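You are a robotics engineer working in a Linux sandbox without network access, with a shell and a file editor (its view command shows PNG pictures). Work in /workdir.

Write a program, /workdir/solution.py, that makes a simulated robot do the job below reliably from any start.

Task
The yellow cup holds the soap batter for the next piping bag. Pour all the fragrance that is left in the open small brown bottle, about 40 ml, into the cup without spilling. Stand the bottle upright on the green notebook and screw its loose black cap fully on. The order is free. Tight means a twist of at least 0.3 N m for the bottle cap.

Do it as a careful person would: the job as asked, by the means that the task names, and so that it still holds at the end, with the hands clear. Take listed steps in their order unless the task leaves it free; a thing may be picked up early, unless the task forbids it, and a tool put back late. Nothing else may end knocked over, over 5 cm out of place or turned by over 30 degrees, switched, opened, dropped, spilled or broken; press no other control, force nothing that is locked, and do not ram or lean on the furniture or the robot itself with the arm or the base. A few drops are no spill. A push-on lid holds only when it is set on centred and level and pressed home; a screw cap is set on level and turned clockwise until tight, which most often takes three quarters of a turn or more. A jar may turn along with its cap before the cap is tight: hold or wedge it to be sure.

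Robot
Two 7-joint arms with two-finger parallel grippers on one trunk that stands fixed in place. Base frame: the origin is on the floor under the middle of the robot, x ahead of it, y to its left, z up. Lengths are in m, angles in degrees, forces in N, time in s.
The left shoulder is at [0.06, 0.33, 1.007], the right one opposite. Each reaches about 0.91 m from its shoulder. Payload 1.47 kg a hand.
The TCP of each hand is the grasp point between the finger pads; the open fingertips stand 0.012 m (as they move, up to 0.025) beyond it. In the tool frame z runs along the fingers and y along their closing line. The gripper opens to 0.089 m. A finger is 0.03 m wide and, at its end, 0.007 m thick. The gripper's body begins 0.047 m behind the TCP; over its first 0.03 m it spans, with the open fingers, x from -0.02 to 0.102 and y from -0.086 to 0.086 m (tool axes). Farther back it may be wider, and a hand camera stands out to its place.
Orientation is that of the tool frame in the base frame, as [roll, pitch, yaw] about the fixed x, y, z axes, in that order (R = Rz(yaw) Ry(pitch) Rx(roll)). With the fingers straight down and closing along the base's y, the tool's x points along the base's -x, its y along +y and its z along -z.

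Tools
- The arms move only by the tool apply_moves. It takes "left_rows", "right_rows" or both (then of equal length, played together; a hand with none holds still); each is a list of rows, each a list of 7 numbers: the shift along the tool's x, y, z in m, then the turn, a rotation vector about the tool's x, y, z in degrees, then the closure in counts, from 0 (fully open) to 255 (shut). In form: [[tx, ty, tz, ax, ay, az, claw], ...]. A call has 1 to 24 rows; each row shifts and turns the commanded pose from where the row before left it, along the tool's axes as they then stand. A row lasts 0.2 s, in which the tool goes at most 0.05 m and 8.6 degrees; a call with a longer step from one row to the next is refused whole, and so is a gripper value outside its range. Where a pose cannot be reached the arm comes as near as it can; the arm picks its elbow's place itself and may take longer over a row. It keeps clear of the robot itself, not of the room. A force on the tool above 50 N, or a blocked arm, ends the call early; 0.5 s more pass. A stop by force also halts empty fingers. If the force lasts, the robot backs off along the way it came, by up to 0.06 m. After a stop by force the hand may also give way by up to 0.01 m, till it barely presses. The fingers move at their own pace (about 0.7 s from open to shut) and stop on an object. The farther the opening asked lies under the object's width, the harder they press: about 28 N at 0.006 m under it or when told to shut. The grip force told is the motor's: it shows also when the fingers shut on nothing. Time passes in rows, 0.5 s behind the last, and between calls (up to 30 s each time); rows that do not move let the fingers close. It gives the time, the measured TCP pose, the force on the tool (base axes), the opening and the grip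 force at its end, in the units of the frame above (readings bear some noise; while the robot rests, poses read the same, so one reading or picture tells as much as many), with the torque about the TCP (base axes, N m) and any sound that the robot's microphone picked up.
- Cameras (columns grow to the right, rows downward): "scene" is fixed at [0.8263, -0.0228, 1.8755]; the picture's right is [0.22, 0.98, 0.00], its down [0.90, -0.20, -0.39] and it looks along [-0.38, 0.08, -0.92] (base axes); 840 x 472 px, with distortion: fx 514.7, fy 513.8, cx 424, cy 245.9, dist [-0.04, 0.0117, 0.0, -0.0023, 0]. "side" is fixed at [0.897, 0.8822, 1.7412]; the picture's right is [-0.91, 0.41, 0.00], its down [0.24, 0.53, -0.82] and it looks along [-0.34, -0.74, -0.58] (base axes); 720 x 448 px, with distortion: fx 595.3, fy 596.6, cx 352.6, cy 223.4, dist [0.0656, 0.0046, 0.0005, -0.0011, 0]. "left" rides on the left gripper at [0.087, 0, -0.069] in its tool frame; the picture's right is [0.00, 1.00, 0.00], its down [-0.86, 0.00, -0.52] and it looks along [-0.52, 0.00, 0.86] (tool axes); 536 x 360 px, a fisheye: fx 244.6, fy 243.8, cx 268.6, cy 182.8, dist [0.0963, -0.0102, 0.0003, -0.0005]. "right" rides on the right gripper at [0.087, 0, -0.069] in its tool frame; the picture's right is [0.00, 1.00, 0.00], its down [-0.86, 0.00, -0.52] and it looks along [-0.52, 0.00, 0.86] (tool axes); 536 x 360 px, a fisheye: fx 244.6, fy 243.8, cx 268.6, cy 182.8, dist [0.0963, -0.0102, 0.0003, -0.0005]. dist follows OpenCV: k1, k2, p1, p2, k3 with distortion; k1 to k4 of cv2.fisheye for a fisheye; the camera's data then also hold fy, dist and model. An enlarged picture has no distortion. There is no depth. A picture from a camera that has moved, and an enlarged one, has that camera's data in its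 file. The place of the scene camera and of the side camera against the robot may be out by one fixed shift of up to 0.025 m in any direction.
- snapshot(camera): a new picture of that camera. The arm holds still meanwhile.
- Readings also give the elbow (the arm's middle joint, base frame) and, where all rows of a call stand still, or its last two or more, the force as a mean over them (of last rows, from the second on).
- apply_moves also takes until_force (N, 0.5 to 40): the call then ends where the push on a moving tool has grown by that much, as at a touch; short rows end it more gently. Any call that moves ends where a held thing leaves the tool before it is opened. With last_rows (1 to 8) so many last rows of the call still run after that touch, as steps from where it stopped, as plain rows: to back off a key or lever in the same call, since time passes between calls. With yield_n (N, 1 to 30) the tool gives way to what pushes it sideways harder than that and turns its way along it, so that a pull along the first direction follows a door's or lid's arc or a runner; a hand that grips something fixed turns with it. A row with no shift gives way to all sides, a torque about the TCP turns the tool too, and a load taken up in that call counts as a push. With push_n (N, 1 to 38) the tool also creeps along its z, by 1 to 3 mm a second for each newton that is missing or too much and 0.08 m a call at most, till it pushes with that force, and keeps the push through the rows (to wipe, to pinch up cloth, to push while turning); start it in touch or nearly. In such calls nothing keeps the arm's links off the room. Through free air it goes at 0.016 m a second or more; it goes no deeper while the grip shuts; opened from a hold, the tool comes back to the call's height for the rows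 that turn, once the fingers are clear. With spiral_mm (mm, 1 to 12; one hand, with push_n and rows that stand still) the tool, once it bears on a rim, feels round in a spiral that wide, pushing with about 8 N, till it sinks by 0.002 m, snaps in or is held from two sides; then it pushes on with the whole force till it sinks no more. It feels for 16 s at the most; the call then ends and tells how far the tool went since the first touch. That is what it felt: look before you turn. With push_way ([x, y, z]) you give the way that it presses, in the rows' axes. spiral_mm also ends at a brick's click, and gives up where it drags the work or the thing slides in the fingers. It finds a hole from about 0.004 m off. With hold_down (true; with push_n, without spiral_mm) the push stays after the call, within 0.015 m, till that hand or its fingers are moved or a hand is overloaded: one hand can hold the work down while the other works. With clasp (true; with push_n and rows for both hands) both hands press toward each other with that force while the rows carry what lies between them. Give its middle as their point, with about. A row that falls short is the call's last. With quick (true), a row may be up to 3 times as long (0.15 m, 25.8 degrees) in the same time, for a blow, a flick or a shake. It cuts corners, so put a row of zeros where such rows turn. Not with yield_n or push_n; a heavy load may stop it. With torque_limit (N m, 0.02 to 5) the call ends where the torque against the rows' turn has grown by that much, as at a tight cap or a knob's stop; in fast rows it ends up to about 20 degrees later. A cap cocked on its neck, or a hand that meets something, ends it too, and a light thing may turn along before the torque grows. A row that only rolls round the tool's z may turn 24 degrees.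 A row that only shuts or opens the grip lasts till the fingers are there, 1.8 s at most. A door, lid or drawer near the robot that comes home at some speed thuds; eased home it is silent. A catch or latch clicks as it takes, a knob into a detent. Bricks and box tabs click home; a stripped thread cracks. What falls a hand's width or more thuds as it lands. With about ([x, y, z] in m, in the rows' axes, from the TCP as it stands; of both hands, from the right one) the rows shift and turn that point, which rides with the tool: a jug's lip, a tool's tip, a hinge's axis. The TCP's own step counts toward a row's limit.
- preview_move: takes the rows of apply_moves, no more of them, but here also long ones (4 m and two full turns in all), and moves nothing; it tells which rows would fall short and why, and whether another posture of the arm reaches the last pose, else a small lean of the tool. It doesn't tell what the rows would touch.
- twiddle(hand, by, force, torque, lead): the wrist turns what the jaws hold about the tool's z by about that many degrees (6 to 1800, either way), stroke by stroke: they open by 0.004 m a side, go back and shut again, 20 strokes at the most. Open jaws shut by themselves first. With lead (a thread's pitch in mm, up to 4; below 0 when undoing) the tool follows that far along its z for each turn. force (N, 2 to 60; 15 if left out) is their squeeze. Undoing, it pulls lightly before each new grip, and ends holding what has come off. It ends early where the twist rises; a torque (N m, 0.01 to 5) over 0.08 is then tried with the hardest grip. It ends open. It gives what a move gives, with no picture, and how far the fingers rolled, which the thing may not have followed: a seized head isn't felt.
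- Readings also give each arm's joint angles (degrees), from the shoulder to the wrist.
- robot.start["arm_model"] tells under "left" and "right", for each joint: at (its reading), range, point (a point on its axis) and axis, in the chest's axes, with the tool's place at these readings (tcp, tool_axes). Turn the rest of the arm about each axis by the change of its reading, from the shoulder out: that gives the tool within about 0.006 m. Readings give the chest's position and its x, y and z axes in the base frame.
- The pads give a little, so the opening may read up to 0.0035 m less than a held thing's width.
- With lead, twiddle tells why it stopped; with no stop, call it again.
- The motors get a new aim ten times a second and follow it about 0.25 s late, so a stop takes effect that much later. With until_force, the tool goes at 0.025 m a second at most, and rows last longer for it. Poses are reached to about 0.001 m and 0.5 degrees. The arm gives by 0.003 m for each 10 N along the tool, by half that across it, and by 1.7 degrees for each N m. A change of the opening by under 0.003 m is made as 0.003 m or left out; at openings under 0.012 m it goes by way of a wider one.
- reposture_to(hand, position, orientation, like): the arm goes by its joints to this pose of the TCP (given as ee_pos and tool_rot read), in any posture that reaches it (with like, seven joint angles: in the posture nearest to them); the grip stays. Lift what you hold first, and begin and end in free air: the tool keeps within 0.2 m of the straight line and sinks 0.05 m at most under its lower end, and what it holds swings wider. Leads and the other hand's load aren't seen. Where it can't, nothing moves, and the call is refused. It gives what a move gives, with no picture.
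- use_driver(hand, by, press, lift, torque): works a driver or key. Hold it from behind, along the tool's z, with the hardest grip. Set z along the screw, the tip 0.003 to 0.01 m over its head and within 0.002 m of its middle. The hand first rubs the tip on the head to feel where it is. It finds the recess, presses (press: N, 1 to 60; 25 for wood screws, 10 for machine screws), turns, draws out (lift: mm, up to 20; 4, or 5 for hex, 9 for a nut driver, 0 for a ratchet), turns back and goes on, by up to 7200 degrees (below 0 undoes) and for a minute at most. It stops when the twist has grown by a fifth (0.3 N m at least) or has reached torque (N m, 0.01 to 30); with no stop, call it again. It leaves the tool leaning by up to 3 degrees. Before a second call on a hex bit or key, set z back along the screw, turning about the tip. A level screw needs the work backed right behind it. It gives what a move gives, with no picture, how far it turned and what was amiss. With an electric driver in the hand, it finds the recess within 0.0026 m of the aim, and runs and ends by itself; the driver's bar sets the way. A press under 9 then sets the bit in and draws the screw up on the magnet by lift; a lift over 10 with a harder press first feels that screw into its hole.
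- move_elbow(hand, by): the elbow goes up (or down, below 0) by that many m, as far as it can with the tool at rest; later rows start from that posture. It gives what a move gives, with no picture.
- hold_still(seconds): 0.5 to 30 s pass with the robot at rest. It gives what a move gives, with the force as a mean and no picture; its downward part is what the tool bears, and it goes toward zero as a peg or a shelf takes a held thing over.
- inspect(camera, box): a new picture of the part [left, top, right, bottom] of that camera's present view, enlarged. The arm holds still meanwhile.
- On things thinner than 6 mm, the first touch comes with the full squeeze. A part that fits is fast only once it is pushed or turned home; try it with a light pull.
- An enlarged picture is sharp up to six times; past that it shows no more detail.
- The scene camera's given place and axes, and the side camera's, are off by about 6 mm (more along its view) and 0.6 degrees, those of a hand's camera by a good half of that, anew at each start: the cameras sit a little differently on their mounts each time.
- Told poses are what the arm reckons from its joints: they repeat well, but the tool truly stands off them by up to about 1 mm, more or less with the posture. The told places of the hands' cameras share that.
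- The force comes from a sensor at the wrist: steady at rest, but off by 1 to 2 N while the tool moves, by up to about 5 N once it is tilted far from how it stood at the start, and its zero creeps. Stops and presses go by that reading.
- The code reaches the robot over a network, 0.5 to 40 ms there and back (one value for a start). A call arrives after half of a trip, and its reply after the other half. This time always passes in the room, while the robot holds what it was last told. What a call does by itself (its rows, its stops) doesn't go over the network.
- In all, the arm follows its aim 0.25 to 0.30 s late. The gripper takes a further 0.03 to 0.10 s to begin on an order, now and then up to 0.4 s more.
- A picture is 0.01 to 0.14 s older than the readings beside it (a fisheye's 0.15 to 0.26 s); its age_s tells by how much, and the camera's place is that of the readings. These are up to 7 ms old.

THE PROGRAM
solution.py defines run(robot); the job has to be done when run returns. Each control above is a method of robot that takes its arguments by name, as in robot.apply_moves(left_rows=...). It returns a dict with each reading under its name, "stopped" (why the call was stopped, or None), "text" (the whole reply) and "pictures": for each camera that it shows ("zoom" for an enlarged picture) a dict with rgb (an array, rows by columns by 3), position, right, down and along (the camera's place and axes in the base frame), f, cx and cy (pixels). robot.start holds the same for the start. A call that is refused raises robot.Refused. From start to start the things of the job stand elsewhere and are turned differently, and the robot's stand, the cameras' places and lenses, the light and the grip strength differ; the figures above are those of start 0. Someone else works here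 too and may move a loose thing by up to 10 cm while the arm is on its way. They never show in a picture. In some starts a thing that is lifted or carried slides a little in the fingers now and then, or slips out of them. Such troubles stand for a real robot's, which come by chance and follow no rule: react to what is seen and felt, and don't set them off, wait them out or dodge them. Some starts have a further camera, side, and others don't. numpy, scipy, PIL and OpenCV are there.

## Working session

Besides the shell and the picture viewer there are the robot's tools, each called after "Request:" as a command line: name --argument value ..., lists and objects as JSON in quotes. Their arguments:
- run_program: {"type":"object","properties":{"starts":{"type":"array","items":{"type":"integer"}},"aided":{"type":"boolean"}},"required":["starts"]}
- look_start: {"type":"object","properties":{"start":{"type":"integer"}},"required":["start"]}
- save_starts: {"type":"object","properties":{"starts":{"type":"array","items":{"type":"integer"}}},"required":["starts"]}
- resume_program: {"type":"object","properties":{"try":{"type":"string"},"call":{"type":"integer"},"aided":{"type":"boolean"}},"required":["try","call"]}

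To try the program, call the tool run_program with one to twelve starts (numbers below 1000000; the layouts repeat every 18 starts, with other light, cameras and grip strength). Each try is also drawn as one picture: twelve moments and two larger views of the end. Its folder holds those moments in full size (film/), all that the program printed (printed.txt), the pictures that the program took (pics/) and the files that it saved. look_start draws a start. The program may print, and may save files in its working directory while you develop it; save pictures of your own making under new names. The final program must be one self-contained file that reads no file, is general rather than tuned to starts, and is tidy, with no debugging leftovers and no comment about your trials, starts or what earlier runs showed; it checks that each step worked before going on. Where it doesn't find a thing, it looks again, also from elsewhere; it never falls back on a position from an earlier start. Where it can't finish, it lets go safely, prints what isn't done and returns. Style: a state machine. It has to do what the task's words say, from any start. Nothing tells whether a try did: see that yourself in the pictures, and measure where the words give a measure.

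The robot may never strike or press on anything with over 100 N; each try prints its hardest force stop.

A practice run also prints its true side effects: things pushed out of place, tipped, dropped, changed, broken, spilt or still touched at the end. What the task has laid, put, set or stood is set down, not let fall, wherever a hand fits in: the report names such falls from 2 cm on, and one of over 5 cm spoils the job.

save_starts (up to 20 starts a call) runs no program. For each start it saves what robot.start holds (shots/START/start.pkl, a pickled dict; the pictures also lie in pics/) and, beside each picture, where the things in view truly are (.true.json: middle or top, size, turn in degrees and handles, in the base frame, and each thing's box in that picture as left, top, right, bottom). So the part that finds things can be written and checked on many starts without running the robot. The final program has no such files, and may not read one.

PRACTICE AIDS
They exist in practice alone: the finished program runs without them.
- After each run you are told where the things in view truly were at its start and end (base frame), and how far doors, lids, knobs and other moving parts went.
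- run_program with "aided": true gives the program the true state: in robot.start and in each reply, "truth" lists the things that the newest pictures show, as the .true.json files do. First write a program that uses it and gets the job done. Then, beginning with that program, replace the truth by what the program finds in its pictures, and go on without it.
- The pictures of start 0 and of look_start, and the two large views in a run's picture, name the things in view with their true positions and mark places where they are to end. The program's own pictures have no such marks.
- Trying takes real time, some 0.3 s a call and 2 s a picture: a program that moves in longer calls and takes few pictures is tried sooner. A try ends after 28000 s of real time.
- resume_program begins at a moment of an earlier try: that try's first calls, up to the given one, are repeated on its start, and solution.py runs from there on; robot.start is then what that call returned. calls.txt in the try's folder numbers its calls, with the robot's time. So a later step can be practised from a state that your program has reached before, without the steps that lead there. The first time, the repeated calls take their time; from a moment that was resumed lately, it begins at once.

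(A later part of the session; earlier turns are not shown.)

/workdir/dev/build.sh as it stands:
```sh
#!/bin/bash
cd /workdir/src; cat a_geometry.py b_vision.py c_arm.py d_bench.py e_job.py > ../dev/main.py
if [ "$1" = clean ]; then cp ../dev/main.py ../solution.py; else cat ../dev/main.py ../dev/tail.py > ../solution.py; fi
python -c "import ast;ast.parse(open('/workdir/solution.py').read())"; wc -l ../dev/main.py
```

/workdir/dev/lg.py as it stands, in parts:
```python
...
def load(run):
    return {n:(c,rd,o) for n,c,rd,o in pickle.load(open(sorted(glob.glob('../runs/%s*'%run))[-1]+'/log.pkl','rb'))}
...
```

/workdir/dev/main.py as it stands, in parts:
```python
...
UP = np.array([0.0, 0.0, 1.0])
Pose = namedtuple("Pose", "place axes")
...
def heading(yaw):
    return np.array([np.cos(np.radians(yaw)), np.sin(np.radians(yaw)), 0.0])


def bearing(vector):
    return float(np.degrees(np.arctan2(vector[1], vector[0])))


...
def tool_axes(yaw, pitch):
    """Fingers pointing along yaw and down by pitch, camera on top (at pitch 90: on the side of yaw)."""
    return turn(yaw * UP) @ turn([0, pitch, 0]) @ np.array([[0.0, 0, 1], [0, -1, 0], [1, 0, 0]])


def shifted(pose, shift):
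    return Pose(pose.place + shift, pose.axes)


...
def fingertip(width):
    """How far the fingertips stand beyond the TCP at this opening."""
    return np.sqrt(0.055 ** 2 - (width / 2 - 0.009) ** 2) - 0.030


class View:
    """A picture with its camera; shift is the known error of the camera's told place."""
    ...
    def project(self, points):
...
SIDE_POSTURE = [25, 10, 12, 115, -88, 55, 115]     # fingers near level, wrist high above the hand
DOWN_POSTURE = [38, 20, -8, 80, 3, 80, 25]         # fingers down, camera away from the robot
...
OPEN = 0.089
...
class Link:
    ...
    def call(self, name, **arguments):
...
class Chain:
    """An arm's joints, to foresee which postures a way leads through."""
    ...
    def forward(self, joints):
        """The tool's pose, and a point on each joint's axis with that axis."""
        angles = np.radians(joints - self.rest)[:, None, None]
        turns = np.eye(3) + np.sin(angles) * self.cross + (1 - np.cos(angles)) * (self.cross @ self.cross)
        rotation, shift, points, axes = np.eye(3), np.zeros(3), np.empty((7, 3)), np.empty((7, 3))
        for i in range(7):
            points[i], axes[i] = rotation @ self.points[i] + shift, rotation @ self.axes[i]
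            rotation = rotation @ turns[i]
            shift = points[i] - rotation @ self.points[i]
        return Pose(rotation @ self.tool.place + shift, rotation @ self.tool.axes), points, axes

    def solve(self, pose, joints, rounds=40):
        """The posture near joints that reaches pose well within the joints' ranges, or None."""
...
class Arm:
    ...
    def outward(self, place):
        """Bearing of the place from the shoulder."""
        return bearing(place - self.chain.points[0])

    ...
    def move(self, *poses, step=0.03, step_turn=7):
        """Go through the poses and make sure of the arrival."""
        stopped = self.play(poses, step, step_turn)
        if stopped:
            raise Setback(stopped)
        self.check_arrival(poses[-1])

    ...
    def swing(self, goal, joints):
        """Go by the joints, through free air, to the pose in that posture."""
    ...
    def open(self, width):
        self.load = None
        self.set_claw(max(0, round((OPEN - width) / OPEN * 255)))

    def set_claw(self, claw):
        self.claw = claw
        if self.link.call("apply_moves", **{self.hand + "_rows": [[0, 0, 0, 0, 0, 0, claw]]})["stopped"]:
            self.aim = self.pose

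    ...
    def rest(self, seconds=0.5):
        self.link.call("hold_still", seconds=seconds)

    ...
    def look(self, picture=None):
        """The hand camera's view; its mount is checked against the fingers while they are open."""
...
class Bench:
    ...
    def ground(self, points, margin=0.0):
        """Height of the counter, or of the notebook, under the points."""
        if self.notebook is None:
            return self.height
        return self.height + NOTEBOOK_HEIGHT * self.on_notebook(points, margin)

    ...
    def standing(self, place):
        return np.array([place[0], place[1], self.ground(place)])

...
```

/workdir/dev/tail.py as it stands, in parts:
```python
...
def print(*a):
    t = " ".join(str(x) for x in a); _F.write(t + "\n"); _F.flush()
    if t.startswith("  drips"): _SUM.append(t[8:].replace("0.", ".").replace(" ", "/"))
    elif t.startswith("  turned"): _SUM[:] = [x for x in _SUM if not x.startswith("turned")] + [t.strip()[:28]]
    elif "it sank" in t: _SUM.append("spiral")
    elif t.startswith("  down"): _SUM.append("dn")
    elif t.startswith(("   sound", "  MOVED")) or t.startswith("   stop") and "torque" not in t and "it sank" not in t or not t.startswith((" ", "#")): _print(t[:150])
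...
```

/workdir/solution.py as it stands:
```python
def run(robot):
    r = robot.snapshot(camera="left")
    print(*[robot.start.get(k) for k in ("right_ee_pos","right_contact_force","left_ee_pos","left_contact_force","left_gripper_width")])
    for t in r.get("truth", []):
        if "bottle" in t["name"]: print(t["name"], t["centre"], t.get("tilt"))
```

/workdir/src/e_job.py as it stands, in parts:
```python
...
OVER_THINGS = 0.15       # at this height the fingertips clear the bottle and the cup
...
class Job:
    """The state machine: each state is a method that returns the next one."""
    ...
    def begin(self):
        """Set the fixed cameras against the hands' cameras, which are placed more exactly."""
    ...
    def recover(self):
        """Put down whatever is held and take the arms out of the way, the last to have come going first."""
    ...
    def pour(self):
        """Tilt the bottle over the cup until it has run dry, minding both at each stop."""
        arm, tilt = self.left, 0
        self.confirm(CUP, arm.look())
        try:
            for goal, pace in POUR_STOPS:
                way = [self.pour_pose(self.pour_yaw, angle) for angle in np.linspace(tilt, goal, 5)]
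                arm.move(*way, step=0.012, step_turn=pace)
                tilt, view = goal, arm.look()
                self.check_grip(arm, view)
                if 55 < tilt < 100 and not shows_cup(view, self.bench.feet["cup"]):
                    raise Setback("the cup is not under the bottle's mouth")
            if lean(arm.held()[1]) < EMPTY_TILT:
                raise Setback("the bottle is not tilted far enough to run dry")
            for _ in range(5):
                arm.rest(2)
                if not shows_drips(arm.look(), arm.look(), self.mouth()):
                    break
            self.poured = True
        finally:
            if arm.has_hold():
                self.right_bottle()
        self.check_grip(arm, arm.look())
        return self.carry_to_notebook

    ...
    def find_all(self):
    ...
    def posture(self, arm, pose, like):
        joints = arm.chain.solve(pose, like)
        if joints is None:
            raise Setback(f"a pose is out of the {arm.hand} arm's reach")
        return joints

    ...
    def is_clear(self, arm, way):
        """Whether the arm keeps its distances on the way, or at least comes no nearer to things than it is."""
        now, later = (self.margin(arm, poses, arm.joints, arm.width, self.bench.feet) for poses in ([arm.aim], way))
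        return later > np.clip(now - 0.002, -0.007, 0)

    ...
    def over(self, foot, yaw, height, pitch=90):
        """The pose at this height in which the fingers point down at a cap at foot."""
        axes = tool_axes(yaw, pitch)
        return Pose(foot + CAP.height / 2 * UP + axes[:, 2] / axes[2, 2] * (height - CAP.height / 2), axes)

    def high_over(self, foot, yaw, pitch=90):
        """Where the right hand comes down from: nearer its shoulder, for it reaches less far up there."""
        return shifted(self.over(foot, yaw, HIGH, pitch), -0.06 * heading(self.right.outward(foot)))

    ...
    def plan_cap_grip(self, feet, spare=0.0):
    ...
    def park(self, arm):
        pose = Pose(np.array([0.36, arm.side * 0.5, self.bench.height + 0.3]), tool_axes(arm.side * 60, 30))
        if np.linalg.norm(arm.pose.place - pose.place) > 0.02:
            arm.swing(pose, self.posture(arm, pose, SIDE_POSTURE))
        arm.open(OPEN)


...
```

Request:
resume_program --try "030_start123" --call 166 --aided true

```text
start 123: the program ran to its end; ended at 197 s after 1 calls; force stops 0; side effects: fragrance is still touched; fragrance/cap is still touched; picture: runs/035_start123/film.png
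truly, at the start (base frame, m): fragrance bottle middle [0.692, 0.066, 0.956], turned 153.0 degrees; plastic cup middle [0.675, 0.233, 0.959], turned -115.0 degrees; notebook middle [0.562, -0.248, 0.906], turned -45.0 degrees
truly, at the end (base frame, m): fragrance bottle middle [0.552, -0.248, 0.972], turned 122.0 degrees; plastic cup middle [0.675, 0.233, 0.959], turned -115.0 degrees; notebook middle [0.562, -0.248, 0.906], turned -45.0 degrees; bottle cap middle [0.562, -0.252, 1.034], turned -89.0 degrees; teaspoon middle [0.63, -0.47, 0.907], turned -15.0 degrees; tare key middle [0.812, -0.299, 0.935], slid to -0.0 (shut 0.0, open 0.002); star nozzle middle [0.819, -0.11, 0.909], turned -163.0 degrees; silicone spatula middle [0.587, -0.58, 0.904], turned -6.0 degrees; digital scale middle [0.911, -0.313, 0.921], turned -135.0 degrees; clear piping bag middle [0.974, -0.11, 0.908]
truly, parts that move: tare key slides from 0 (shut) to 2 (open) mm: -0 at the start, -0 to -0 on the way, -0 at the end
[0.5588, -0.2514, 1.0631] [5.3, -3.6, 1.3] [0.5478, -0.2466, 0.964] [-6.4, 3.6, 4.4] 0.0455
fragrance bottle [0.552, -0.248, 0.972] 14
bottle cap [0.562, -0.252, 1.034] 1
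```

Request:
resume_program --try "030_start123" --call 168 --aided true

```text
start 123: the program ran to its end; ended at 198 s after 1 calls; force stops 0; side effects: fragrance is still touched; fragrance/cap is still touched; picture: runs/036_start123/film.png
truly, at the start (base frame, m): fragrance bottle middle [0.692, 0.066, 0.956], turned 153.0 degrees; plastic cup middle [0.675, 0.233, 0.959], turned -115.0 degrees; notebook middle [0.562, -0.248, 0.906], turned -45.0 degrees
truly, at the end (base frame, m): fragrance bottle middle [0.551, -0.248, 0.972], turned 122.0 degrees; plastic cup middle [0.675, 0.233, 0.959], turned -115.0 degrees; notebook middle [0.562, -0.248, 0.906], turned -45.0 degrees; bottle cap middle [0.562, -0.252, 1.028], turned -89.0 degrees; teaspoon middle [0.63, -0.47, 0.907], turned -15.0 degrees; tare key middle [0.812, -0.299, 0.935], slid to -0.0 (shut 0.0, open 0.002); star nozzle middle [0.819, -0.11, 0.909], turned -163.0 degrees; silicone spatula middle [0.587, -0.58, 0.904], turned -6.0 degrees; digital scale middle [0.911, -0.313, 0.921], turned -135.0 degrees; clear piping bag middle [0.974, -0.11, 0.908]
truly, parts that move: tare key slides from 0 (shut) to 2 (open) mm: -0 at the start, -0 to -0 on the way, -0 at the end
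[0.5586, -0.2512, 1.057] [6.1, -3.2, 2.8] [0.5474, -0.2467, 0.9644] [-7.1, 4.0, 5.3] 0.0455
fragrance bottle [0.551, -0.248, 0.972] 16
bottle cap [0.562, -0.252, 1.028] 1
```

```bash
cd /workdir; cat > dev/collect.py <<'EOF'


import pickle
def run(robot):
    job = Job(robot); job.begin(); job.recover(); job.find_all()
    arm, bench, out = job.right, job.bench, []
    rng = np.random.default_rng(int(bench.feet["bottle"][0] * 1e5))
    def truth(r):
        t = [t for t in r.get("truth", []) if t["name"] == "bottle cap"]
        return t[0] if t else None
    def shot(cam):
        r = job.link.call("snapshot", camera=cam)
        return dict(pic=r["pictures"][cam], truth=truth(r), pose=arm.pose, width=arm.width, mount=arm.mount)
    def zoom(cam, place, k):
        v = View(robot.start["pictures"][cam], job.shifts[cam]); u = v.project(place); h, w = v.hidden.shape
        half = np.array([w, h]) / k / 2; u = np.clip(u, half, [w, h] - half)
        r = job.link.call("inspect", camera=cam, box=[int(x) for x in np.r_[u - half, u + half]])
        return dict(pic=r["pictures"]["zoom"], truth=truth(r), shift=job.shifts[cam])
    place = bench.feet.pop("cap") + 0.008 * UP
    try:
      for i in range(6):
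        rec = dict(feet=dict(bench.feet), notebook=tuple(bench.notebook), height=bench.height, shifts=job.shifts)
        for cam in job.shifts:
            rec[cam] = shot(cam); rec[cam + "_zoom"] = zoom(cam, place, 6)
        if i == 0: rec["bottle_zoom"] = zoom("scene", bench.feet["bottle"] + 0.1 * UP, 6)
        t = rec["scene_zoom"]["truth"]; rec["truth"] = t; out.append(rec)
        if t is None: break
        print(t["centre"], t["tilt"], t["yaw"])
        foot = bench.standing(t["centre"]); job.hold_yaw = rng.uniform(-60, 60)
        plan = job.plan_cap_grip(bench.feet | {"cap": foot})
        if plan is None: break
        (yaw, pitch), joints = plan
        arm.open(OPEN); arm.swing(job.high_over(foot, yaw, pitch), joints); rec["hand"] = []
        for h in (OVER_THINGS, 0.06):
            arm.move(job.over(foot, yaw, h, pitch)); arm.look(); rec["hand"].append(shot("right"))
        arm.open(0.055); arm.move(job.over(foot, yaw, 0.031, pitch)); arm.rest(); rec["hand"].append(shot("right"))
        arm.set_claw(255)
        arm.move(job.over(foot, yaw, 0.06, pitch)); arm.rest(); rec["held"] = shot("right")
        arm.move(job.over(foot, yaw, 0.17, pitch))
        goal = bench.standing(bench.notebook.middle + [rng.uniform(-0.0, 0.06), rng.uniform(-0.1, 0.16), 0]); goal[0] = min(max(goal[0], bench.edge + 0.11), 0.62)
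        arm.move(job.over(goal, 0, 0.17, 90))
        arm.move(job.over(goal, rng.uniform(-50, 50), rng.choice([0.05, 0.06, 0.12]), rng.choice([45, 45, 60, 90, 115])))
        arm.open(0.07); arm.rest(2); arm.move(job.over(goal, 0, 0.18, 90)); arm.rest()
        t = shot("right")["truth"]; job.park(arm)
        if t is None: t = shot("scene")["truth"] or zoom("scene", goal, 3)["truth"]
        if t is None: break
        place = np.array(t["centre"])
    except Setback as e: print(e)
    pickle.dump(out, open("caps.pkl", "wb"))
EOF
dev/build.sh clean; cat dev/collect.py >> solution.py
```

```text
1449 ../dev/main.py
```

Request:
run_program --starts '[124,125,126,127,128,129,130,131,132,133]' --aided true

```text
start 124: the program crashed; ended at 16 s after 10 calls; force stops 0; side effects: none; picture: runs/037_start124/film.png
truly, at the start (base frame, m): fragrance bottle middle [0.687, 0.007, 0.956], turned -161.0 degrees; plastic cup middle [0.593, 0.141, 0.959], turned -167.0 degrees; notebook middle [0.498, -0.312, 0.906], turned -157.0 degrees; bottle cap middle [0.5, 0.0, 0.908], turned -90.0 degrees
truly, at the end (base frame, m): fragrance bottle middle [0.687, 0.007, 0.956], turned -161.0 degrees; plastic cup middle [0.593, 0.141, 0.959], turned -167.0 degrees; notebook middle [0.498, -0.312, 0.906], turned -157.0 degrees; teaspoon middle [0.58, -0.52, 0.907], turned -15.0 degrees; silicone spatula middle [0.538, -0.63, 0.904], turned -6.0 degrees
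Traceback (most recent call last):
  File "solution.py", line 1498, in run
    pickle.dump(out, open("caps.pkl", "wb"))
    ~~~~~~~~~~~^^^^^^^^^^^^^^^^^^^^^^^^^^^^^
_pickle.PicklingError: Can't pickle <class '<run_path>.Pose'>: import of module '<run_path>' failed

start 125: the program crashed; ended at 15 s after 10 calls; force stops 0; side effects: none; picture: runs/037_start125/film.png
truly, at the start (base frame, m): fragrance bottle middle [0.584, -0.051, 0.956], turned 69.0 degrees; plastic cup middle [0.588, 0.147, 0.959], turned 78.0 degrees; notebook middle [0.555, -0.218, 0.906], turned 93.0 degrees; bottle cap middle [0.5, 0.0, 0.908], turned -90.0 degrees
truly, at the end (base frame, m): fragrance bottle middle [0.584, -0.051, 0.956], turned 69.0 degrees; plastic cup middle [0.588, 0.147, 0.959], turned 78.0 degrees; notebook middle [0.555, -0.218, 0.906], turned 93.0 degrees; teaspoon middle [0.58, -0.52, 0.907], turned -15.0 degrees; silicone spatula middle [0.537, -0.63, 0.904], turned -6.0 degrees
Traceback (most recent call last):
  File "solution.py", line 1498, in run
    pickle.dump(out, open("caps.pkl", "wb"))
    ~~~~~~~~~~~^^^^^^^^^^^^^^^^^^^^^^^^^^^^^
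_pickle.PicklingError: Can't pickle <class '<run_path>.Pose'>: import of module '<run_path>' failed

start 126: the program crashed; ended at 15 s after 11 calls; force stops 0; side effects: none; picture: runs/037_start126/film.png
truly, at the start (base frame, m): fragrance bottle middle [0.763, 0.027, 0.956], turned -143.0 degrees; plastic cup middle [0.662, 0.186, 0.959], turned 84.0 degrees; notebook middle [0.615, -0.152, 0.906], turned -7.0 degrees; bottle cap middle [0.55, 0.05, 0.908], turned -90.0 degrees
truly, at the end (base frame, m): fragrance bottle middle [0.763, 0.027, 0.956], turned -143.0 degrees; plastic cup middle [0.662, 0.186, 0.959], turned 84.0 degrees; notebook middle [0.615, -0.152, 0.906], turned -7.0 degrees; silicone spatula middle [0.587, -0.58, 0.904], turned -6.0 degrees; teaspoon middle [0.63, -0.47, 0.907], turned -15.0 degrees
Traceback (most recent call last):
  File "solution.py", line 1498, in run
    pickle.dump(out, open("caps.pkl", "wb"))
    ~~~~~~~~~~~^^^^^^^^^^^^^^^^^^^^^^^^^^^^^
_pickle.PicklingError: Can't pickle <class '<run_path>.Pose'>: import of module '<run_path>' failed

start 127: the program crashed; ended at 16 s after 11 calls; force stops 0; side effects: none; picture: runs/037_start127/film.png
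truly, at the start (base frame, m): fragrance bottle middle [0.587, 0.013, 0.956], turned 63.0 degrees; plastic cup middle [0.602, 0.108, 0.959], turned -22.0 degrees; notebook middle [0.498, -0.361, 0.906], turned -28.0 degrees; bottle cap middle [0.5, -0.05, 0.908], turned -90.0 degrees
truly, at the end (base frame, m): fragrance bottle middle [0.587, 0.013, 0.956], turned 63.0 degrees; plastic cup middle [0.602, 0.108, 0.959], turned -22.0 degrees; notebook middle [0.498, -0.361, 0.906], turned -28.0 degrees; teaspoon middle [0.58, -0.57, 0.907], turned -15.0 degrees; silicone spatula middle [0.537, -0.68, 0.904], turned -6.0 degrees
Traceback (most recent call last):
  File "solution.py", line 1498, in run
    pickle.dump(out, open("caps.pkl", "wb"))
    ~~~~~~~~~~~^^^^^^^^^^^^^^^^^^^^^^^^^^^^^
_pickle.PicklingError: Can't pickle <class '<run_path>.Pose'>: import of module '<run_path>' failed

start 128: the program crashed; ended at 16 s after 10 calls; force stops 0; side effects: none; picture: runs/037_start128/film.png
truly, at the start (base frame, m): fragrance bottle middle [0.633, 0.053, 0.956], turned 16.0 degrees; plastic cup middle [0.637, 0.31, 0.959], turned -178.0 degrees; notebook middle [0.582, -0.232, 0.906], turned -5.0 degrees; bottle cap middle [0.5, 0.05, 0.908], turned -90.0 degrees
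truly, at the end (base frame, m): fragrance bottle middle [0.633, 0.053, 0.956], turned 16.0 degrees; plastic cup middle [0.637, 0.31, 0.959], turned -178.0 degrees; notebook middle [0.582, -0.232, 0.906], turned -5.0 degrees; silicone spatula middle [0.537, -0.58, 0.904], turned -6.0 degrees; teaspoon middle [0.58, -0.47, 0.907], turned -15.0 degrees
Traceback (most recent call last):
  File "solution.py", line 1498, in run
    pickle.dump(out, open("caps.pkl", "wb"))
    ~~~~~~~~~~~^^^^^^^^^^^^^^^^^^^^^^^^^^^^^
_pickle.PicklingError: Can't pickle <class '<run_path>.Pose'>: import of module '<run_path>' failed

start 129: the program crashed; ended at 16 s after 10 calls; force stops 0; side effects: none; picture: runs/037_start129/film.png
truly, at the start (base frame, m): fragrance bottle middle [0.763, 0.052, 0.956], turned 107.0 degrees; plastic cup middle [0.666, 0.301, 0.959], turned 48.0 degrees; notebook middle [0.534, -0.226, 0.906], turned -51.0 degrees; bottle cap middle [0.55, 0.05, 0.908], turned -90.0 degrees
truly, at the end (base frame, m): fragrance bottle middle [0.763, 0.052, 0.956], turned 107.0 degrees; plastic cup middle [0.666, 0.301, 0.959], turned 48.0 degrees; notebook middle [0.534, -0.226, 0.906], turned -51.0 degrees; silicone spatula middle [0.587, -0.58, 0.904], turned -6.0 degrees; teaspoon middle [0.63, -0.47, 0.907], turned -15.0 degrees
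Traceback (most recent call last):
  File "solution.py", line 1498, in run
    pickle.dump(out, open("caps.pkl", "wb"))
    ~~~~~~~~~~~^^^^^^^^^^^^^^^^^^^^^^^^^^^^^
_pickle.PicklingError: Can't pickle <class '<run_path>.Pose'>: import of module '<run_path>' failed

start 130: the program crashed; ended at 17 s after 10 calls; force stops 0; side effects: none; picture: runs/037_start130/film.png
truly, at the start (base frame, m): fragrance bottle middle [0.624, 0.016, 0.956], turned 159.0 degrees; plastic cup middle [0.575, 0.141, 0.959], turned 20.0 degrees; notebook middle [0.499, -0.324, 0.906], turned 8.0 degrees; bottle cap middle [0.45, 0.0, 0.908], turned -90.0 degrees
truly, at the end (base frame, m): fragrance bottle middle [0.624, 0.016, 0.956], turned 159.0 degrees; plastic cup middle [0.575, 0.141, 0.959], turned 20.0 degrees; notebook middle [0.499, -0.324, 0.906], turned 8.0 degrees; teaspoon middle [0.53, -0.52, 0.907], turned -15.0 degrees; silicone spatula middle [0.487, -0.63, 0.904], turned -6.0 degrees
Traceback (most recent call last):
  File "solution.py", line 1498, in run
    pickle.dump(out, open("caps.pkl", "wb"))
    ~~~~~~~~~~~^^^^^^^^^^^^^^^^^^^^^^^^^^^^^
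_pickle.PicklingError: Can't pickle <class '<run_path>.Pose'>: import of module '<run_path>' failed

start 131: the program crashed; ended at 16 s after 11 calls; force stops 0; side effects: none; picture: runs/037_start131/film.png
truly, at the start (base frame, m): fragrance bottle middle [0.655, 0.026, 0.956], turned -178.0 degrees; plastic cup middle [0.666, 0.197, 0.959], turned -30.0 degrees; notebook middle [0.531, -0.137, 0.906], turned 99.0 degrees
truly, at the end (base frame, m): fragrance bottle middle [0.655, 0.026, 0.956], turned -178.0 degrees; plastic cup middle [0.666, 0.197, 0.959], turned -30.0 degrees; notebook middle [0.531, -0.137, 0.906], turned 99.0 degrees; silicone spatula middle [0.588, -0.63, 0.904], turned -6.0 degrees; teaspoon middle [0.63, -0.52, 0.907], turned -15.0 degrees
Traceback (most recent call last):
  File "solution.py", line 1498, in run
    pickle.dump(out, open("caps.pkl", "wb"))
    ~~~~~~~~~~~^^^^^^^^^^^^^^^^^^^^^^^^^^^^^
_pickle.PicklingError: Can't pickle <class '<run_path>.Pose'>: import of module '<run_path>' failed

start 132: the program crashed; ended at 16 s after 10 calls; force stops 0; side effects: none; picture: runs/037_start132/film.png
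truly, at the start (base frame, m): fragrance bottle middle [0.64, 0.126, 0.956], turned -167.0 degrees; plastic cup middle [0.591, 0.396, 0.959], turned -97.0 degrees; notebook middle [0.516, -0.147, 0.906], turned -3.0 degrees; bottle cap middle [0.5, 0.05, 0.908], turned -90.0 degrees
truly, at the end (base frame, m): fragrance bottle middle [0.64, 0.126, 0.956], turned -167.0 degrees; plastic cup middle [0.591, 0.396, 0.959], turned -97.0 degrees; notebook middle [0.516, -0.147, 0.906], turned -3.0 degrees; silicone spatula middle [0.537, -0.58, 0.904], turned -6.0 degrees; teaspoon middle [0.58, -0.47, 0.907], turned -15.0 degrees
Traceback (most recent call last):
  File "solution.py", line 1498, in run
    pickle.dump(out, open("caps.pkl", "wb"))
    ~~~~~~~~~~~^^^^^^^^^^^^^^^^^^^^^^^^^^^^^
_pickle.PicklingError: Can't pickle <class '<run_path>.Pose'>: import of module '<run_path>' failed

start 133: the program crashed; ended at 18 s after 10 calls; force stops 0; side effects: none; picture: runs/037_start133/film.png
truly, at the start (base frame, m): fragrance bottle middle [0.63, 0.067, 0.956], turned -62.0 degrees; plastic cup middle [0.598, 0.305, 0.959], turned 89.0 degrees; notebook middle [0.566, -0.316, 0.906], turned -40.0 degrees; bottle cap middle [0.5, 0.0, 0.908], turned -90.0 degrees
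truly, at the end (base frame, m): fragrance bottle middle [0.63, 0.067, 0.956], turned -62.0 degrees; plastic cup middle [0.598, 0.305, 0.959], turned 89.0 degrees; notebook middle [0.566, -0.316, 0.906], turned -40.0 degrees; teaspoon middle [0.58, -0.52, 0.907], turned -15.0 degrees; silicone spatula middle [0.537, -0.63, 0.904], turned -6.0 degrees
Traceback (most recent call last):
  File "solution.py", line 1498, in run
    pickle.dump(out, open("caps.pkl", "wb"))
    ~~~~~~~~~~~^^^^^^^^^^^^^^^^^^^^^^^^^^^^^
_pickle.PicklingError: Can't pickle <class '<run_path>.Pose'>: import of module '<run_path>' failed
```

```bash
cd /workdir; python - <<'EOF'
s=open('dev/collect.py').read()
s=s.replace("pose=arm.pose","pose=tuple(arm.pose)")
s=s.replace('''t = rec["scene_zoom"]["truth"]; rec["truth"] = t; out.append(rec)
        if t is None: break
        print(t["centre"], t["tilt"], t["yaw"])
        foot = bench.standing(t["centre"])''','''out.append(rec); rec["place"] = place
        foot = bench.standing(place)''')
s=s.replace('''        arm.open(0.055);''','''        rec["truth"] = t = rec["hand"][-1]["truth"]; print(t and (t["centre"], t["tilt"]), end=" ")
        arm.open(0.055);''')
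s=s.replace('''        if t is None: t = shot("scene")["truth"] or zoom("scene", goal, 3)["truth"]
''','''        for y in (-0.1, -0.35, 0.1):
            if t is None:
                pose = Pose(np.array([0.52, y, 1.12]), tool_axes(-10, 50)); arm.swing(pose, job.posture(arm, pose, SIDE_POSTURE)); arm.rest(); t = shot("right")["truth"]; job.park(arm)
''')
open('dev/collect.py','w').write(s)
EOF
dev/build.sh clean; cat dev/collect.py >> solution.py
```

```text
1449 ../dev/main.py
```

Request:
run_program --starts '[124]' --aided true

```text
start 124: the program ran to its end; ended at 194 s after 198 calls; force stops 0; side effects: none; picture: runs/038_start124/film.png
truly, at the start (base frame, m): fragrance bottle middle [0.687, 0.007, 0.956], turned -161.0 degrees; plastic cup middle [0.593, 0.141, 0.959], turned -167.0 degrees; notebook middle [0.498, -0.312, 0.906], turned -157.0 degrees; bottle cap middle [0.5, 0.0, 0.908], turned -90.0 degrees
truly, at the end (base frame, m): fragrance bottle middle [0.687, 0.007, 0.956], turned -161.0 degrees; plastic cup middle [0.593, 0.141, 0.959], turned -167.0 degrees; notebook middle [0.498, -0.312, 0.906], turned -157.0 degrees; bottle cap middle [0.495, -0.299, 0.921], turned -130.0 degrees; teaspoon middle [0.58, -0.52, 0.907], turned -15.0 degrees; silicone spatula middle [0.538, -0.63, 0.904], turned -6.0 degrees
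truly, parts that move: yellow clip bar turns from 0 (shut) to 60 (open) degrees: 52 at the start, 52 to 52 on the way, 52 at the end; tare key slides from 0 (shut) to 2 (open) mm: -0 at the start, -0 to -0 on the way, -0 at the end; top right unit drawer slides from 0 (shut) to 475 (open) mm: 0 at the start, 0 to 0 on the way, 0 at the end; second right unit drawer slides from 0 (shut) to 475 (open) mm: 0 at the start, 0 to 0 on the way, 0 at the end; right bench cupboard door turns from 0 (shut) to 108 (open) degrees: 0 at the start, 0 to 0 on the way, 0 at the end
([0.5, 0.0, 0.908], 0) ([0.514, -0.263, 0.921], 0) ([0.497, -0.347, 0.921], 0) ([0.49, -0.31, 0.921], 0) ([0.514, -0.396, 0.921], 0) ([0.475, -0.229, 0.921], 180)
```

```bash
cd /workdir; python - <<'EOF'
s=open('dev/collect.py').read()
a=s.index("        arm.open(0.055);"); b=s.index('        t = shot("right")["truth"]; job.park')
s=s[:a]+'''        arm.open(0.05); steep = 90
        for p in (120, 112, 105):
            if job.is_clear(arm, [job.over(foot, yaw, 0.06, p), job.over(foot, yaw, 0.03, p)]): steep = p; break
        tip = np.abs(heading(steep)) @ [0.015, fingertip(0.05), 0]
        arm.move(job.over(foot, yaw, 0.06, steep), job.over(foot, yaw, tip + 0.004, steep)); arm.rest(); rec["hand"].append(shot("right"))
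        arm.set_claw(255)
        arm.move(job.over(foot, yaw, 0.07, 90)); arm.rest(); rec["held"] = shot("right")
        arm.move(job.over(foot, yaw, 0.17, 90))
        goal = bench.standing(bench.notebook.middle + [rng.uniform(-0.0, 0.06), rng.uniform(-0.1, 0.16), 0]); goal[0] = min(max(goal[0], bench.edge + 0.11), 0.60)
        goal[2] = bench.ground(goal, 0.02); y = rng.uniform(-45, 45)
        arm.move(job.over(goal, y, 0.17, 90))
        end = Pose(goal + rng.choice([0.031, 0.031, 0.04]) * UP, tool_axes(y, 33))
        if not job.is_clear(arm, [shifted(end, 0.08 * UP), end]): print("not clear"); end = shifted(end, 0.1 * UP)
        arm.move(shifted(end, 0.08 * UP), end)
        arm.open(0.07); arm.rest(2); arm.move(shifted(end, 0.08 * UP), job.over(goal, y, 0.18, 90)); arm.rest(); print("p", steep, end=" ")
'''+s[b:]
s=s.replace("rng.uniform(-60, 60)","rng.uniform(-50, 50)").replace("range(6)","range(7)")
open('dev/collect.py','w').write(s)
EOF
dev/build.sh clean; cat dev/collect.py >> solution.py
```

```text
1449 ../dev/main.py
```

Request:
run_program --starts '[125,126,127,128,129,130,131,132]' --aided true

```text
start 125: the program ran to its end; ended at 69 s after 53 calls; force stops 0; side effects: none; picture: runs/039_start125/film.png
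truly, at the start (base frame, m): fragrance bottle middle [0.584, -0.051, 0.956], turned 69.0 degrees; plastic cup middle [0.588, 0.147, 0.959], turned 78.0 degrees; notebook middle [0.555, -0.218, 0.906], turned 93.0 degrees; bottle cap middle [0.5, 0.0, 0.908], turned -90.0 degrees
truly, at the end (base frame, m): fragrance bottle middle [0.584, -0.051, 0.956], turned 69.0 degrees; plastic cup middle [0.588, 0.147, 0.959], turned 78.0 degrees; notebook middle [0.555, -0.218, 0.906], turned 93.0 degrees; teaspoon middle [0.58, -0.52, 0.907], turned -15.0 degrees; silicone spatula middle [0.537, -0.63, 0.904], turned -6.0 degrees
truly, parts that move: yellow clip bar turns from 0 (shut) to 60 (open) degrees: 52 at the start, 52 to 52 on the way, 52 at the end; tare key slides from 0 (shut) to 2 (open) mm: -0 at the start, -0 to -0 on the way, -0 at the end; yellow clip hook turns from 0 (shut) to 20 (open) degrees: -0 at the start, -0 to -0 on the way, -0 at the end
([0.5, 0.0, 0.908], 0) not clear
p 90

start 126: the program ran to its end; ended at 243 s after 231 calls; force stops 0; side effects: fragrance/cap was dropped, not set down; picture: runs/039_start126/film.png
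truly, at the start (base frame, m): fragrance bottle middle [0.763, 0.027, 0.956], turned -143.0 degrees; plastic cup middle [0.662, 0.186, 0.959], turned 84.0 degrees; notebook middle [0.615, -0.152, 0.906], turned -7.0 degrees; bottle cap middle [0.55, 0.05, 0.908], turned -90.0 degrees
truly, at the end (base frame, m): fragrance bottle middle [0.763, 0.027, 0.956], turned -143.0 degrees; plastic cup middle [0.662, 0.186, 0.959], turned 84.0 degrees; notebook middle [0.615, -0.152, 0.906], turned -7.0 degrees; silicone spatula middle [0.587, -0.58, 0.904], turned -6.0 degrees; teaspoon middle [0.63, -0.47, 0.907], turned -15.0 degrees
truly, parts that move: yellow clip bar turns from 0 (shut) to 60 (open) degrees: 52 at the start, 52 to 52 on the way, 52 at the end; tare key slides from 0 (shut) to 2 (open) mm: -0 at the start, -0 to -0 on the way, -0 at the end; yellow clip hook turns from 0 (shut) to 20 (open) degrees: -0 at the start, -0 to -0 on the way, -0 at the end; top right unit drawer slides from 0 (shut) to 475 (open) mm: 0 at the start, 0 to 0 on the way, 0 at the end
([0.55, 0.05, 0.908], 0) not clear
p 90 ([0.624, -0.199, 0.921], 0) not clear
p 90 ([0.582, -0.066, 0.921], 180) not clear
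p 105 ([0.642, -0.119, 0.921], 180) not clear
p 90 ([0.622, -0.178, 0.921], 180) not clear
p 90 ([0.631, -0.235, 0.921], 180) not clear
p 90 ([0.628, -0.147, 0.921], 180) not clear
p 90

start 127: the program ran to its end; ended at 70 s after 54 calls; force stops 0; side effects: fragrance/cap on the floor; picture: runs/039_start127/film.png
truly, at the start (base frame, m): fragrance bottle middle [0.587, 0.013, 0.956], turned 63.0 degrees; plastic cup middle [0.602, 0.108, 0.959], turned -22.0 degrees; notebook middle [0.498, -0.361, 0.906], turned -28.0 degrees; bottle cap middle [0.5, -0.05, 0.908], turned -90.0 degrees
truly, at the end (base frame, m): fragrance bottle middle [0.587, 0.013, 0.956], turned 63.0 degrees; plastic cup middle [0.602, 0.108, 0.959], turned -22.0 degrees; notebook middle [0.498, -0.361, 0.906], turned -28.0 degrees; teaspoon middle [0.58, -0.57, 0.907], turned -15.0 degrees; silicone spatula middle [0.537, -0.68, 0.904], turned -6.0 degrees
truly, parts that move: yellow clip bar turns from 0 (shut) to 60 (open) degrees: 52 at the start, 52 to 52 on the way, 52 at the end; tare key slides from 0 (shut) to 2 (open) mm: -0 at the start, -0 to -0 on the way, -0 at the end
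([0.5, -0.05, 0.908], 0) not clear
p 105

start 128: the program ran to its end; ended at 71 s after 63 calls; force stops 0; side effects: none; picture: runs/039_start128/film.png
truly, at the start (base frame, m): fragrance bottle middle [0.633, 0.053, 0.956], turned 16.0 degrees; plastic cup middle [0.637, 0.31, 0.959], turned -178.0 degrees; notebook middle [0.582, -0.232, 0.906], turned -5.0 degrees; bottle cap middle [0.5, 0.05, 0.908], turned -90.0 degrees
truly, at the end (base frame, m): fragrance bottle middle [0.633, 0.053, 0.956], turned 16.0 degrees; plastic cup middle [0.637, 0.31, 0.959], turned -178.0 degrees; notebook middle [0.582, -0.232, 0.906], turned -5.0 degrees; bottle cap middle [0.707, -0.329, 0.908], turned -73.0 degrees; tare key middle [0.762, -0.299, 0.935], slid to -0.0 (shut 0.0, open 0.002); teaspoon middle [0.58, -0.47, 0.907], turned -15.0 degrees; digital scale middle [0.861, -0.313, 0.921], turned -135.0 degrees; silicone spatula middle [0.537, -0.58, 0.904], turned -6.0 degrees; star nozzle middle [0.769, -0.11, 0.909], turned -163.0 degrees; batter jug middle [0.761, -0.621, 0.973], turned 30.0 degrees; clear piping bag middle [0.924, -0.11, 0.908]; top right unit drawer middle [0.617, -0.65, 0.779], slid to 0.0 (shut 0.0, open 0.475)
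truly, parts that move: yellow clip bar turns from 0 (shut) to 60 (open) degrees: 52 at the start, 52 to 52 on the way, 52 at the end; tare key slides from 0 (shut) to 2 (open) mm: -0 at the start, -0 to -0 on the way, -0 at the end; top right unit drawer slides from 0 (shut) to 475 (open) mm: 0 at the start, 0 to 0 on the way, 0 at the end
([0.5, 0.05, 0.908], 0) not clear
p 90 ([0.58, -0.247, 0.921], 180) not clear
stopped in row 12 (right hand): the held thing left the tool; the commanded pose is now the measured one

start 129: the program ran to its end; ended at 127 s after 118 calls; force stops 0; side effects: none; picture: runs/039_start129/film.png
truly, at the start (base frame, m): fragrance bottle middle [0.763, 0.052, 0.956], turned 107.0 degrees; plastic cup middle [0.666, 0.301, 0.959], turned 48.0 degrees; notebook middle [0.534, -0.226, 0.906], turned -51.0 degrees; bottle cap middle [0.55, 0.05, 0.908], turned -90.0 degrees
truly, at the end (base frame, m): fragrance bottle middle [0.763, 0.052, 0.956], turned 107.0 degrees; plastic cup middle [0.666, 0.301, 0.959], turned 48.0 degrees; notebook middle [0.532, -0.218, 0.906], turned -51.0 degrees; bottle cap middle [0.779, -0.57, 0.914], turned 162.0 degrees; batter jug middle [0.814, -0.621, 0.973], turned 29.0 degrees; teaspoon middle [0.63, -0.47, 0.907], turned -15.0 degrees; silicone spatula middle [0.587, -0.58, 0.904], turned -6.0 degrees; top right unit drawer middle [0.667, -0.65, 0.779], slid to 0.0 (shut 0.0, open 0.475); tare key middle [0.812, -0.299, 0.935], slid to -0.0 (shut 0.0, open 0.002); digital scale middle [0.911, -0.313, 0.921], turned -135.0 degrees; oil jug middle [0.888, -0.854, 0.958], turned 10.0 degrees; second right unit drawer middle [0.667, -0.65, 0.635], slid to 0.0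 (shut 0.0, open 0.475); blender cord middle [1.15, -0.443, 0.909]
truly, parts that move: yellow clip bar turns from 0 (shut) to 60 (open) degrees: 52 at the start, 52 to 52 on the way, 52 at the end; tare key slides from 0 (shut) to 2 (open) mm: -0 at the start, -0 to -0 on the way, -0 at the end; right bench cupboard door turns from 0 (shut) to 108 (open) degrees: 0 at the start, 0 to 0 on the way, 0 at the end; top right unit drawer slides from 0 (shut) to 475 (open) mm: 0 at the start, 0 to 0 on the way, 0 at the end; second right unit drawer slides from 0 (shut) to 475 (open) mm: 0 at the start, 0 to 0 on the way, 0 at the end
([0.55, 0.05, 0.908], 0) not clear
p 90 ([0.621, -0.068, 0.908], 0) not clear
p 90 ([0.522, -0.139, 0.921], 0) not clear
p 90 ([0.779, -0.57, 0.914], 90) the right hand fell short of its pose

start 130: the program ran to its end; ended at 109 s after 95 calls; force stops 0; side effects: none; picture: runs/039_start130/film.png
truly, at the start (base frame, m): fragrance bottle middle [0.624, 0.016, 0.956], turned 159.0 degrees; plastic cup middle [0.575, 0.141, 0.959], turned 20.0 degrees; notebook middle [0.499, -0.324, 0.906], turned 8.0 degrees; bottle cap middle [0.45, 0.0, 0.908], turned -90.0 degrees
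truly, at the end (base frame, m): fragrance bottle middle [0.624, 0.016, 0.956], turned 159.0 degrees; plastic cup middle [0.575, 0.141, 0.959], turned 20.0 degrees; notebook middle [0.499, -0.324, 0.906], turned 8.0 degrees; bottle cap middle [0.59, -0.268, 0.915], turned -83.0 degrees; tare key middle [0.712, -0.349, 0.935], slid to -0.0 (shut 0.0, open 0.002); star nozzle middle [0.719, -0.16, 0.909], turned -163.0 degrees; teaspoon middle [0.53, -0.52, 0.907], turned -15.0 degrees; digital scale middle [0.811, -0.363, 0.921], turned -135.0 degrees; clear piping bag middle [0.874, -0.16, 0.908]; silicone spatula middle [0.487, -0.63, 0.904], turned -6.0 degrees
truly, parts that move: yellow clip bar turns from 0 (shut) to 60 (open) degrees: 52 at the start, 52 to 52 on the way, 52 at the end; tare key slides from 0 (shut) to 2 (open) mm: -0 at the start, -0 to -0 on the way, -0 at the end; top right unit drawer slides from 0 (shut) to 475 (open) mm: 0 at the start, 0 to 0 on the way, 0 at the end; second right unit drawer slides from 0 (shut) to 475 (open) mm: 0 at the start, 0 to 0 on the way, 0 at the end
([0.45, 0.0, 0.908], 0) not clear
p 120 ([0.54, -0.388, 0.921], 0) not clear
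p 112 ([0.513, -0.368, 0.921], 180) not clear
stopped in row 6 (right hand): the held thing left the tool; the commanded pose is now the measured one

start 131: the program ran to its end; ended at 68 s after 54 calls; force stops 0; side effects: fragrance/cap on the floor; picture: runs/039_start131/film.png
truly, at the start (base frame, m): fragrance bottle middle [0.655, 0.026, 0.956], turned -178.0 degrees; plastic cup middle [0.666, 0.197, 0.959], turned -30.0 degrees; notebook middle [0.531, -0.137, 0.906], turned 99.0 degrees
truly, at the end (base frame, m): fragrance bottle middle [0.655, 0.026, 0.956], turned -178.0 degrees; plastic cup middle [0.666, 0.197, 0.959], turned -30.0 degrees; notebook middle [0.531, -0.137, 0.906], turned 99.0 degrees; silicone spatula middle [0.588, -0.63, 0.904], turned -6.0 degrees; teaspoon middle [0.63, -0.52, 0.907], turned -15.0 degrees
truly, parts that move: yellow clip bar turns from 0 (shut) to 60 (open) degrees: 52 at the start, 52 to 52 on the way, 52 at the end; tare key slides from 0 (shut) to 2 (open) mm: -0 at the start, -0 to -0 on the way, -0 at the end
([0.55, 0.0, 0.908], 0) not clear
p 105

start 132: the program ran to its end; ended at 204 s after 191 calls; force stops 0; side effects: fragrance/cap was dropped, not set down; picture: runs/039_start132/film.png
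truly, at the start (base frame, m): fragrance bottle middle [0.64, 0.126, 0.956], turned -167.0 degrees; plastic cup middle [0.591, 0.396, 0.959], turned -97.0 degrees; notebook middle [0.516, -0.147, 0.906], turned -3.0 degrees; bottle cap middle [0.5, 0.05, 0.908], turned -90.0 degrees
truly, at the end (base frame, m): fragrance bottle middle [0.64, 0.126, 0.956], turned -167.0 degrees; plastic cup middle [0.591, 0.396, 0.959], turned -97.0 degrees; notebook middle [0.516, -0.147, 0.906], turned -3.0 degrees; bottle cap middle [0.537, -0.212, 0.921], turned 155.0 degrees; tare key middle [0.762, -0.299, 0.935], slid to -0.0 (shut 0.0, open 0.002); star nozzle middle [0.769, -0.11, 0.909], turned -163.0 degrees; teaspoon middle [0.58, -0.47, 0.907], turned -15.0 degrees; digital scale middle [0.861, -0.313, 0.921], turned -135.0 degrees; silicone spatula middle [0.537, -0.58, 0.904], turned -6.0 degrees; clear piping bag middle [0.924, -0.11, 0.908]
truly, parts that move: yellow clip bar turns from 0 (shut) to 60 (open) degrees: 52 at the start, 52 to 52 on the way, 52 at the end; tare key slides from 0 (shut) to 2 (open) mm: -0 at the start, -0 to -0 on the way, -0 at the end
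([0.5, 0.05, 0.908], 0) not clear
p 90 ([0.555, -0.171, 0.928], 90) not clear
p 105 ([0.548, -0.179, 0.928], 90) not clear
p 105 ([0.557, 0.032, 0.908], 180) not clear
p 105 ([0.579, -0.152, 0.921], 180) not clear
p 112 ([0.581, -0.185, 0.921], 180) not clear
stopped in row 12 (right hand): the held thing left the tool; the commanded pose is now the measured one
```

```bash
cd /workdir/dev; cat > t2.py <<'EOF'
from lg import *
st=pickle.load(open(glob.glob('../shots/900/start.pkl')[0],'rb'))
ch=Chain(st,'right'); print(ch.limits.T)
for place in ([.45,0],[.55,0],[.5,-.2],[.6,-.2],[.68,-.2],[.5,-.4],[.62,-.4]):
    p=np.array([*place,.93]); out=bearing(p-ch.points[0]); s="%s out %.0f r %.2f | "%(place,out,np.linalg.norm((p-ch.points[0])[:2]))
    for dy in (-180,-135,-90,-45,0,45,90,135):
        yaw=out+dy
        j0=ch.solve(Pose(p,tool_axes(out,90)),DOWN_POSTURE)
        for y in np.linspace(out,yaw,10):
            if j0 is not None: j0=ch.solve(Pose(p,tool_axes(y,90)),j0)
        if j0 is None: s+="%d:-- "%dy; continue
        r=[]
        for d in (-5,5):
            j=j0;pt=90
            while 25<pt<150:
                k=ch.solve(Pose(p,tool_axes(yaw,pt+d)),j,12)
                if k is None or np.abs(k-j).max()>30: break
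                j=k;pt+=d
            r.append(pt)
        s+="%d:%d-%d "%(dy,*r)
    print(s)
EOF
python t2.py
```

```text
[[-161. -102. -161.   11. -161.  -81. -161.]
 [ 161.  104.  161.  167.  161.  164.  161.]]
[0.45, 0] out 40 r 0.51 | -180:-- -135:25-150 -90:25-150 -45:25-150 0:25-135 45:25-150 90:25-150 135:25-150 
[0.55, 0] out 34 r 0.59 | -180:-- -135:55-150 -90:25-150 -45:25-120 0:25-110 45:25-125 90:25-150 135:55-150 
[0.5, -0.2] out 16 r 0.46 | -180:-- -135:25-150 -90:25-150 -45:25-150 0:25-150 45:25-150 90:25-150 135:25-150 
[0.6, -0.2] out 14 r 0.56 | -180:-- -135:45-150 -90:25-150 -45:25-135 0:25-120 45:25-135 90:25-150 135:45-150 
[0.68, -0.2] out 12 r 0.63 | -180:-- -135:70-150 -90:25-150 -45:25-110 0:25-105 45:25-110 90:25-150 135:70-150 
[0.5, -0.4] out -9 r 0.45 | -180:-- -135:25-150 -90:25-150 -45:25-150 0:40-150 45:25-150 90:25-150 135:25-150 
[0.62, -0.4] out -7 r 0.56 | -180:-- -135:50-150 -90:25-150 -45:25-130 0:25-120 45:25-130 90:25-150 135:50-150 
```

```bash
cd /workdir; python - <<'EOF'
s=open('dev/collect.py').read()
s=s.replace("job.hold_yaw = rng.uniform(-50, 50)","job.hold_yaw = arm.outward(foot) - rng.uniform(50, 110) + (160 if foot[1] < -0.1 and rng.random() < 0.5 else 0)")
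s=s.replace("job.is_clear(arm, [job.over(foot, yaw, 0.06, p), job.over(foot, yaw, 0.03, p)])","job.is_clear(arm, [arm.aim, job.over(foot, yaw, 0.06, p), job.over(foot, yaw, 0.035, p)])")
s=s.replace("y = rng.uniform(-45, 45)","y = arm.outward(goal) + rng.choice([-90, -60, -30, 30, 60])")
s=s.replace("if not job.is_clear(arm, [shifted(end, 0.08 * UP), end]): print(\"not clear\"); end = shifted(end, 0.1 * UP)","""for _ in range(5):
            if job.is_clear(arm, [arm.aim, shifted(end, 0.08 * UP), end]): break
            print("nc", end=" "); end = Pose(end.place, tool_axes(arm.outward(goal) + rng.uniform(-90, 90), 33))""")
s=s.replace("rng.choice([0.031, 0.031, 0.04])","0.03").replace("goal = bench.standing(bench.notebook.middle + [rng.uniform(-0.0, 0.06), rng.uniform(-0.1, 0.16), 0])","goal = bench.standing(bench.notebook.middle + [rng.uniform(-0.03, 0.06), rng.uniform(-0.16, 0.1), 0])")
s=s.replace('t and (t["centre"], t["tilt"])','t and t["tilt"]')
open('dev/collect.py','w').write(s)
EOF
dev/build.sh clean; cat dev/collect.py >> solution.py
```

```text
1449 ../dev/main.py
```

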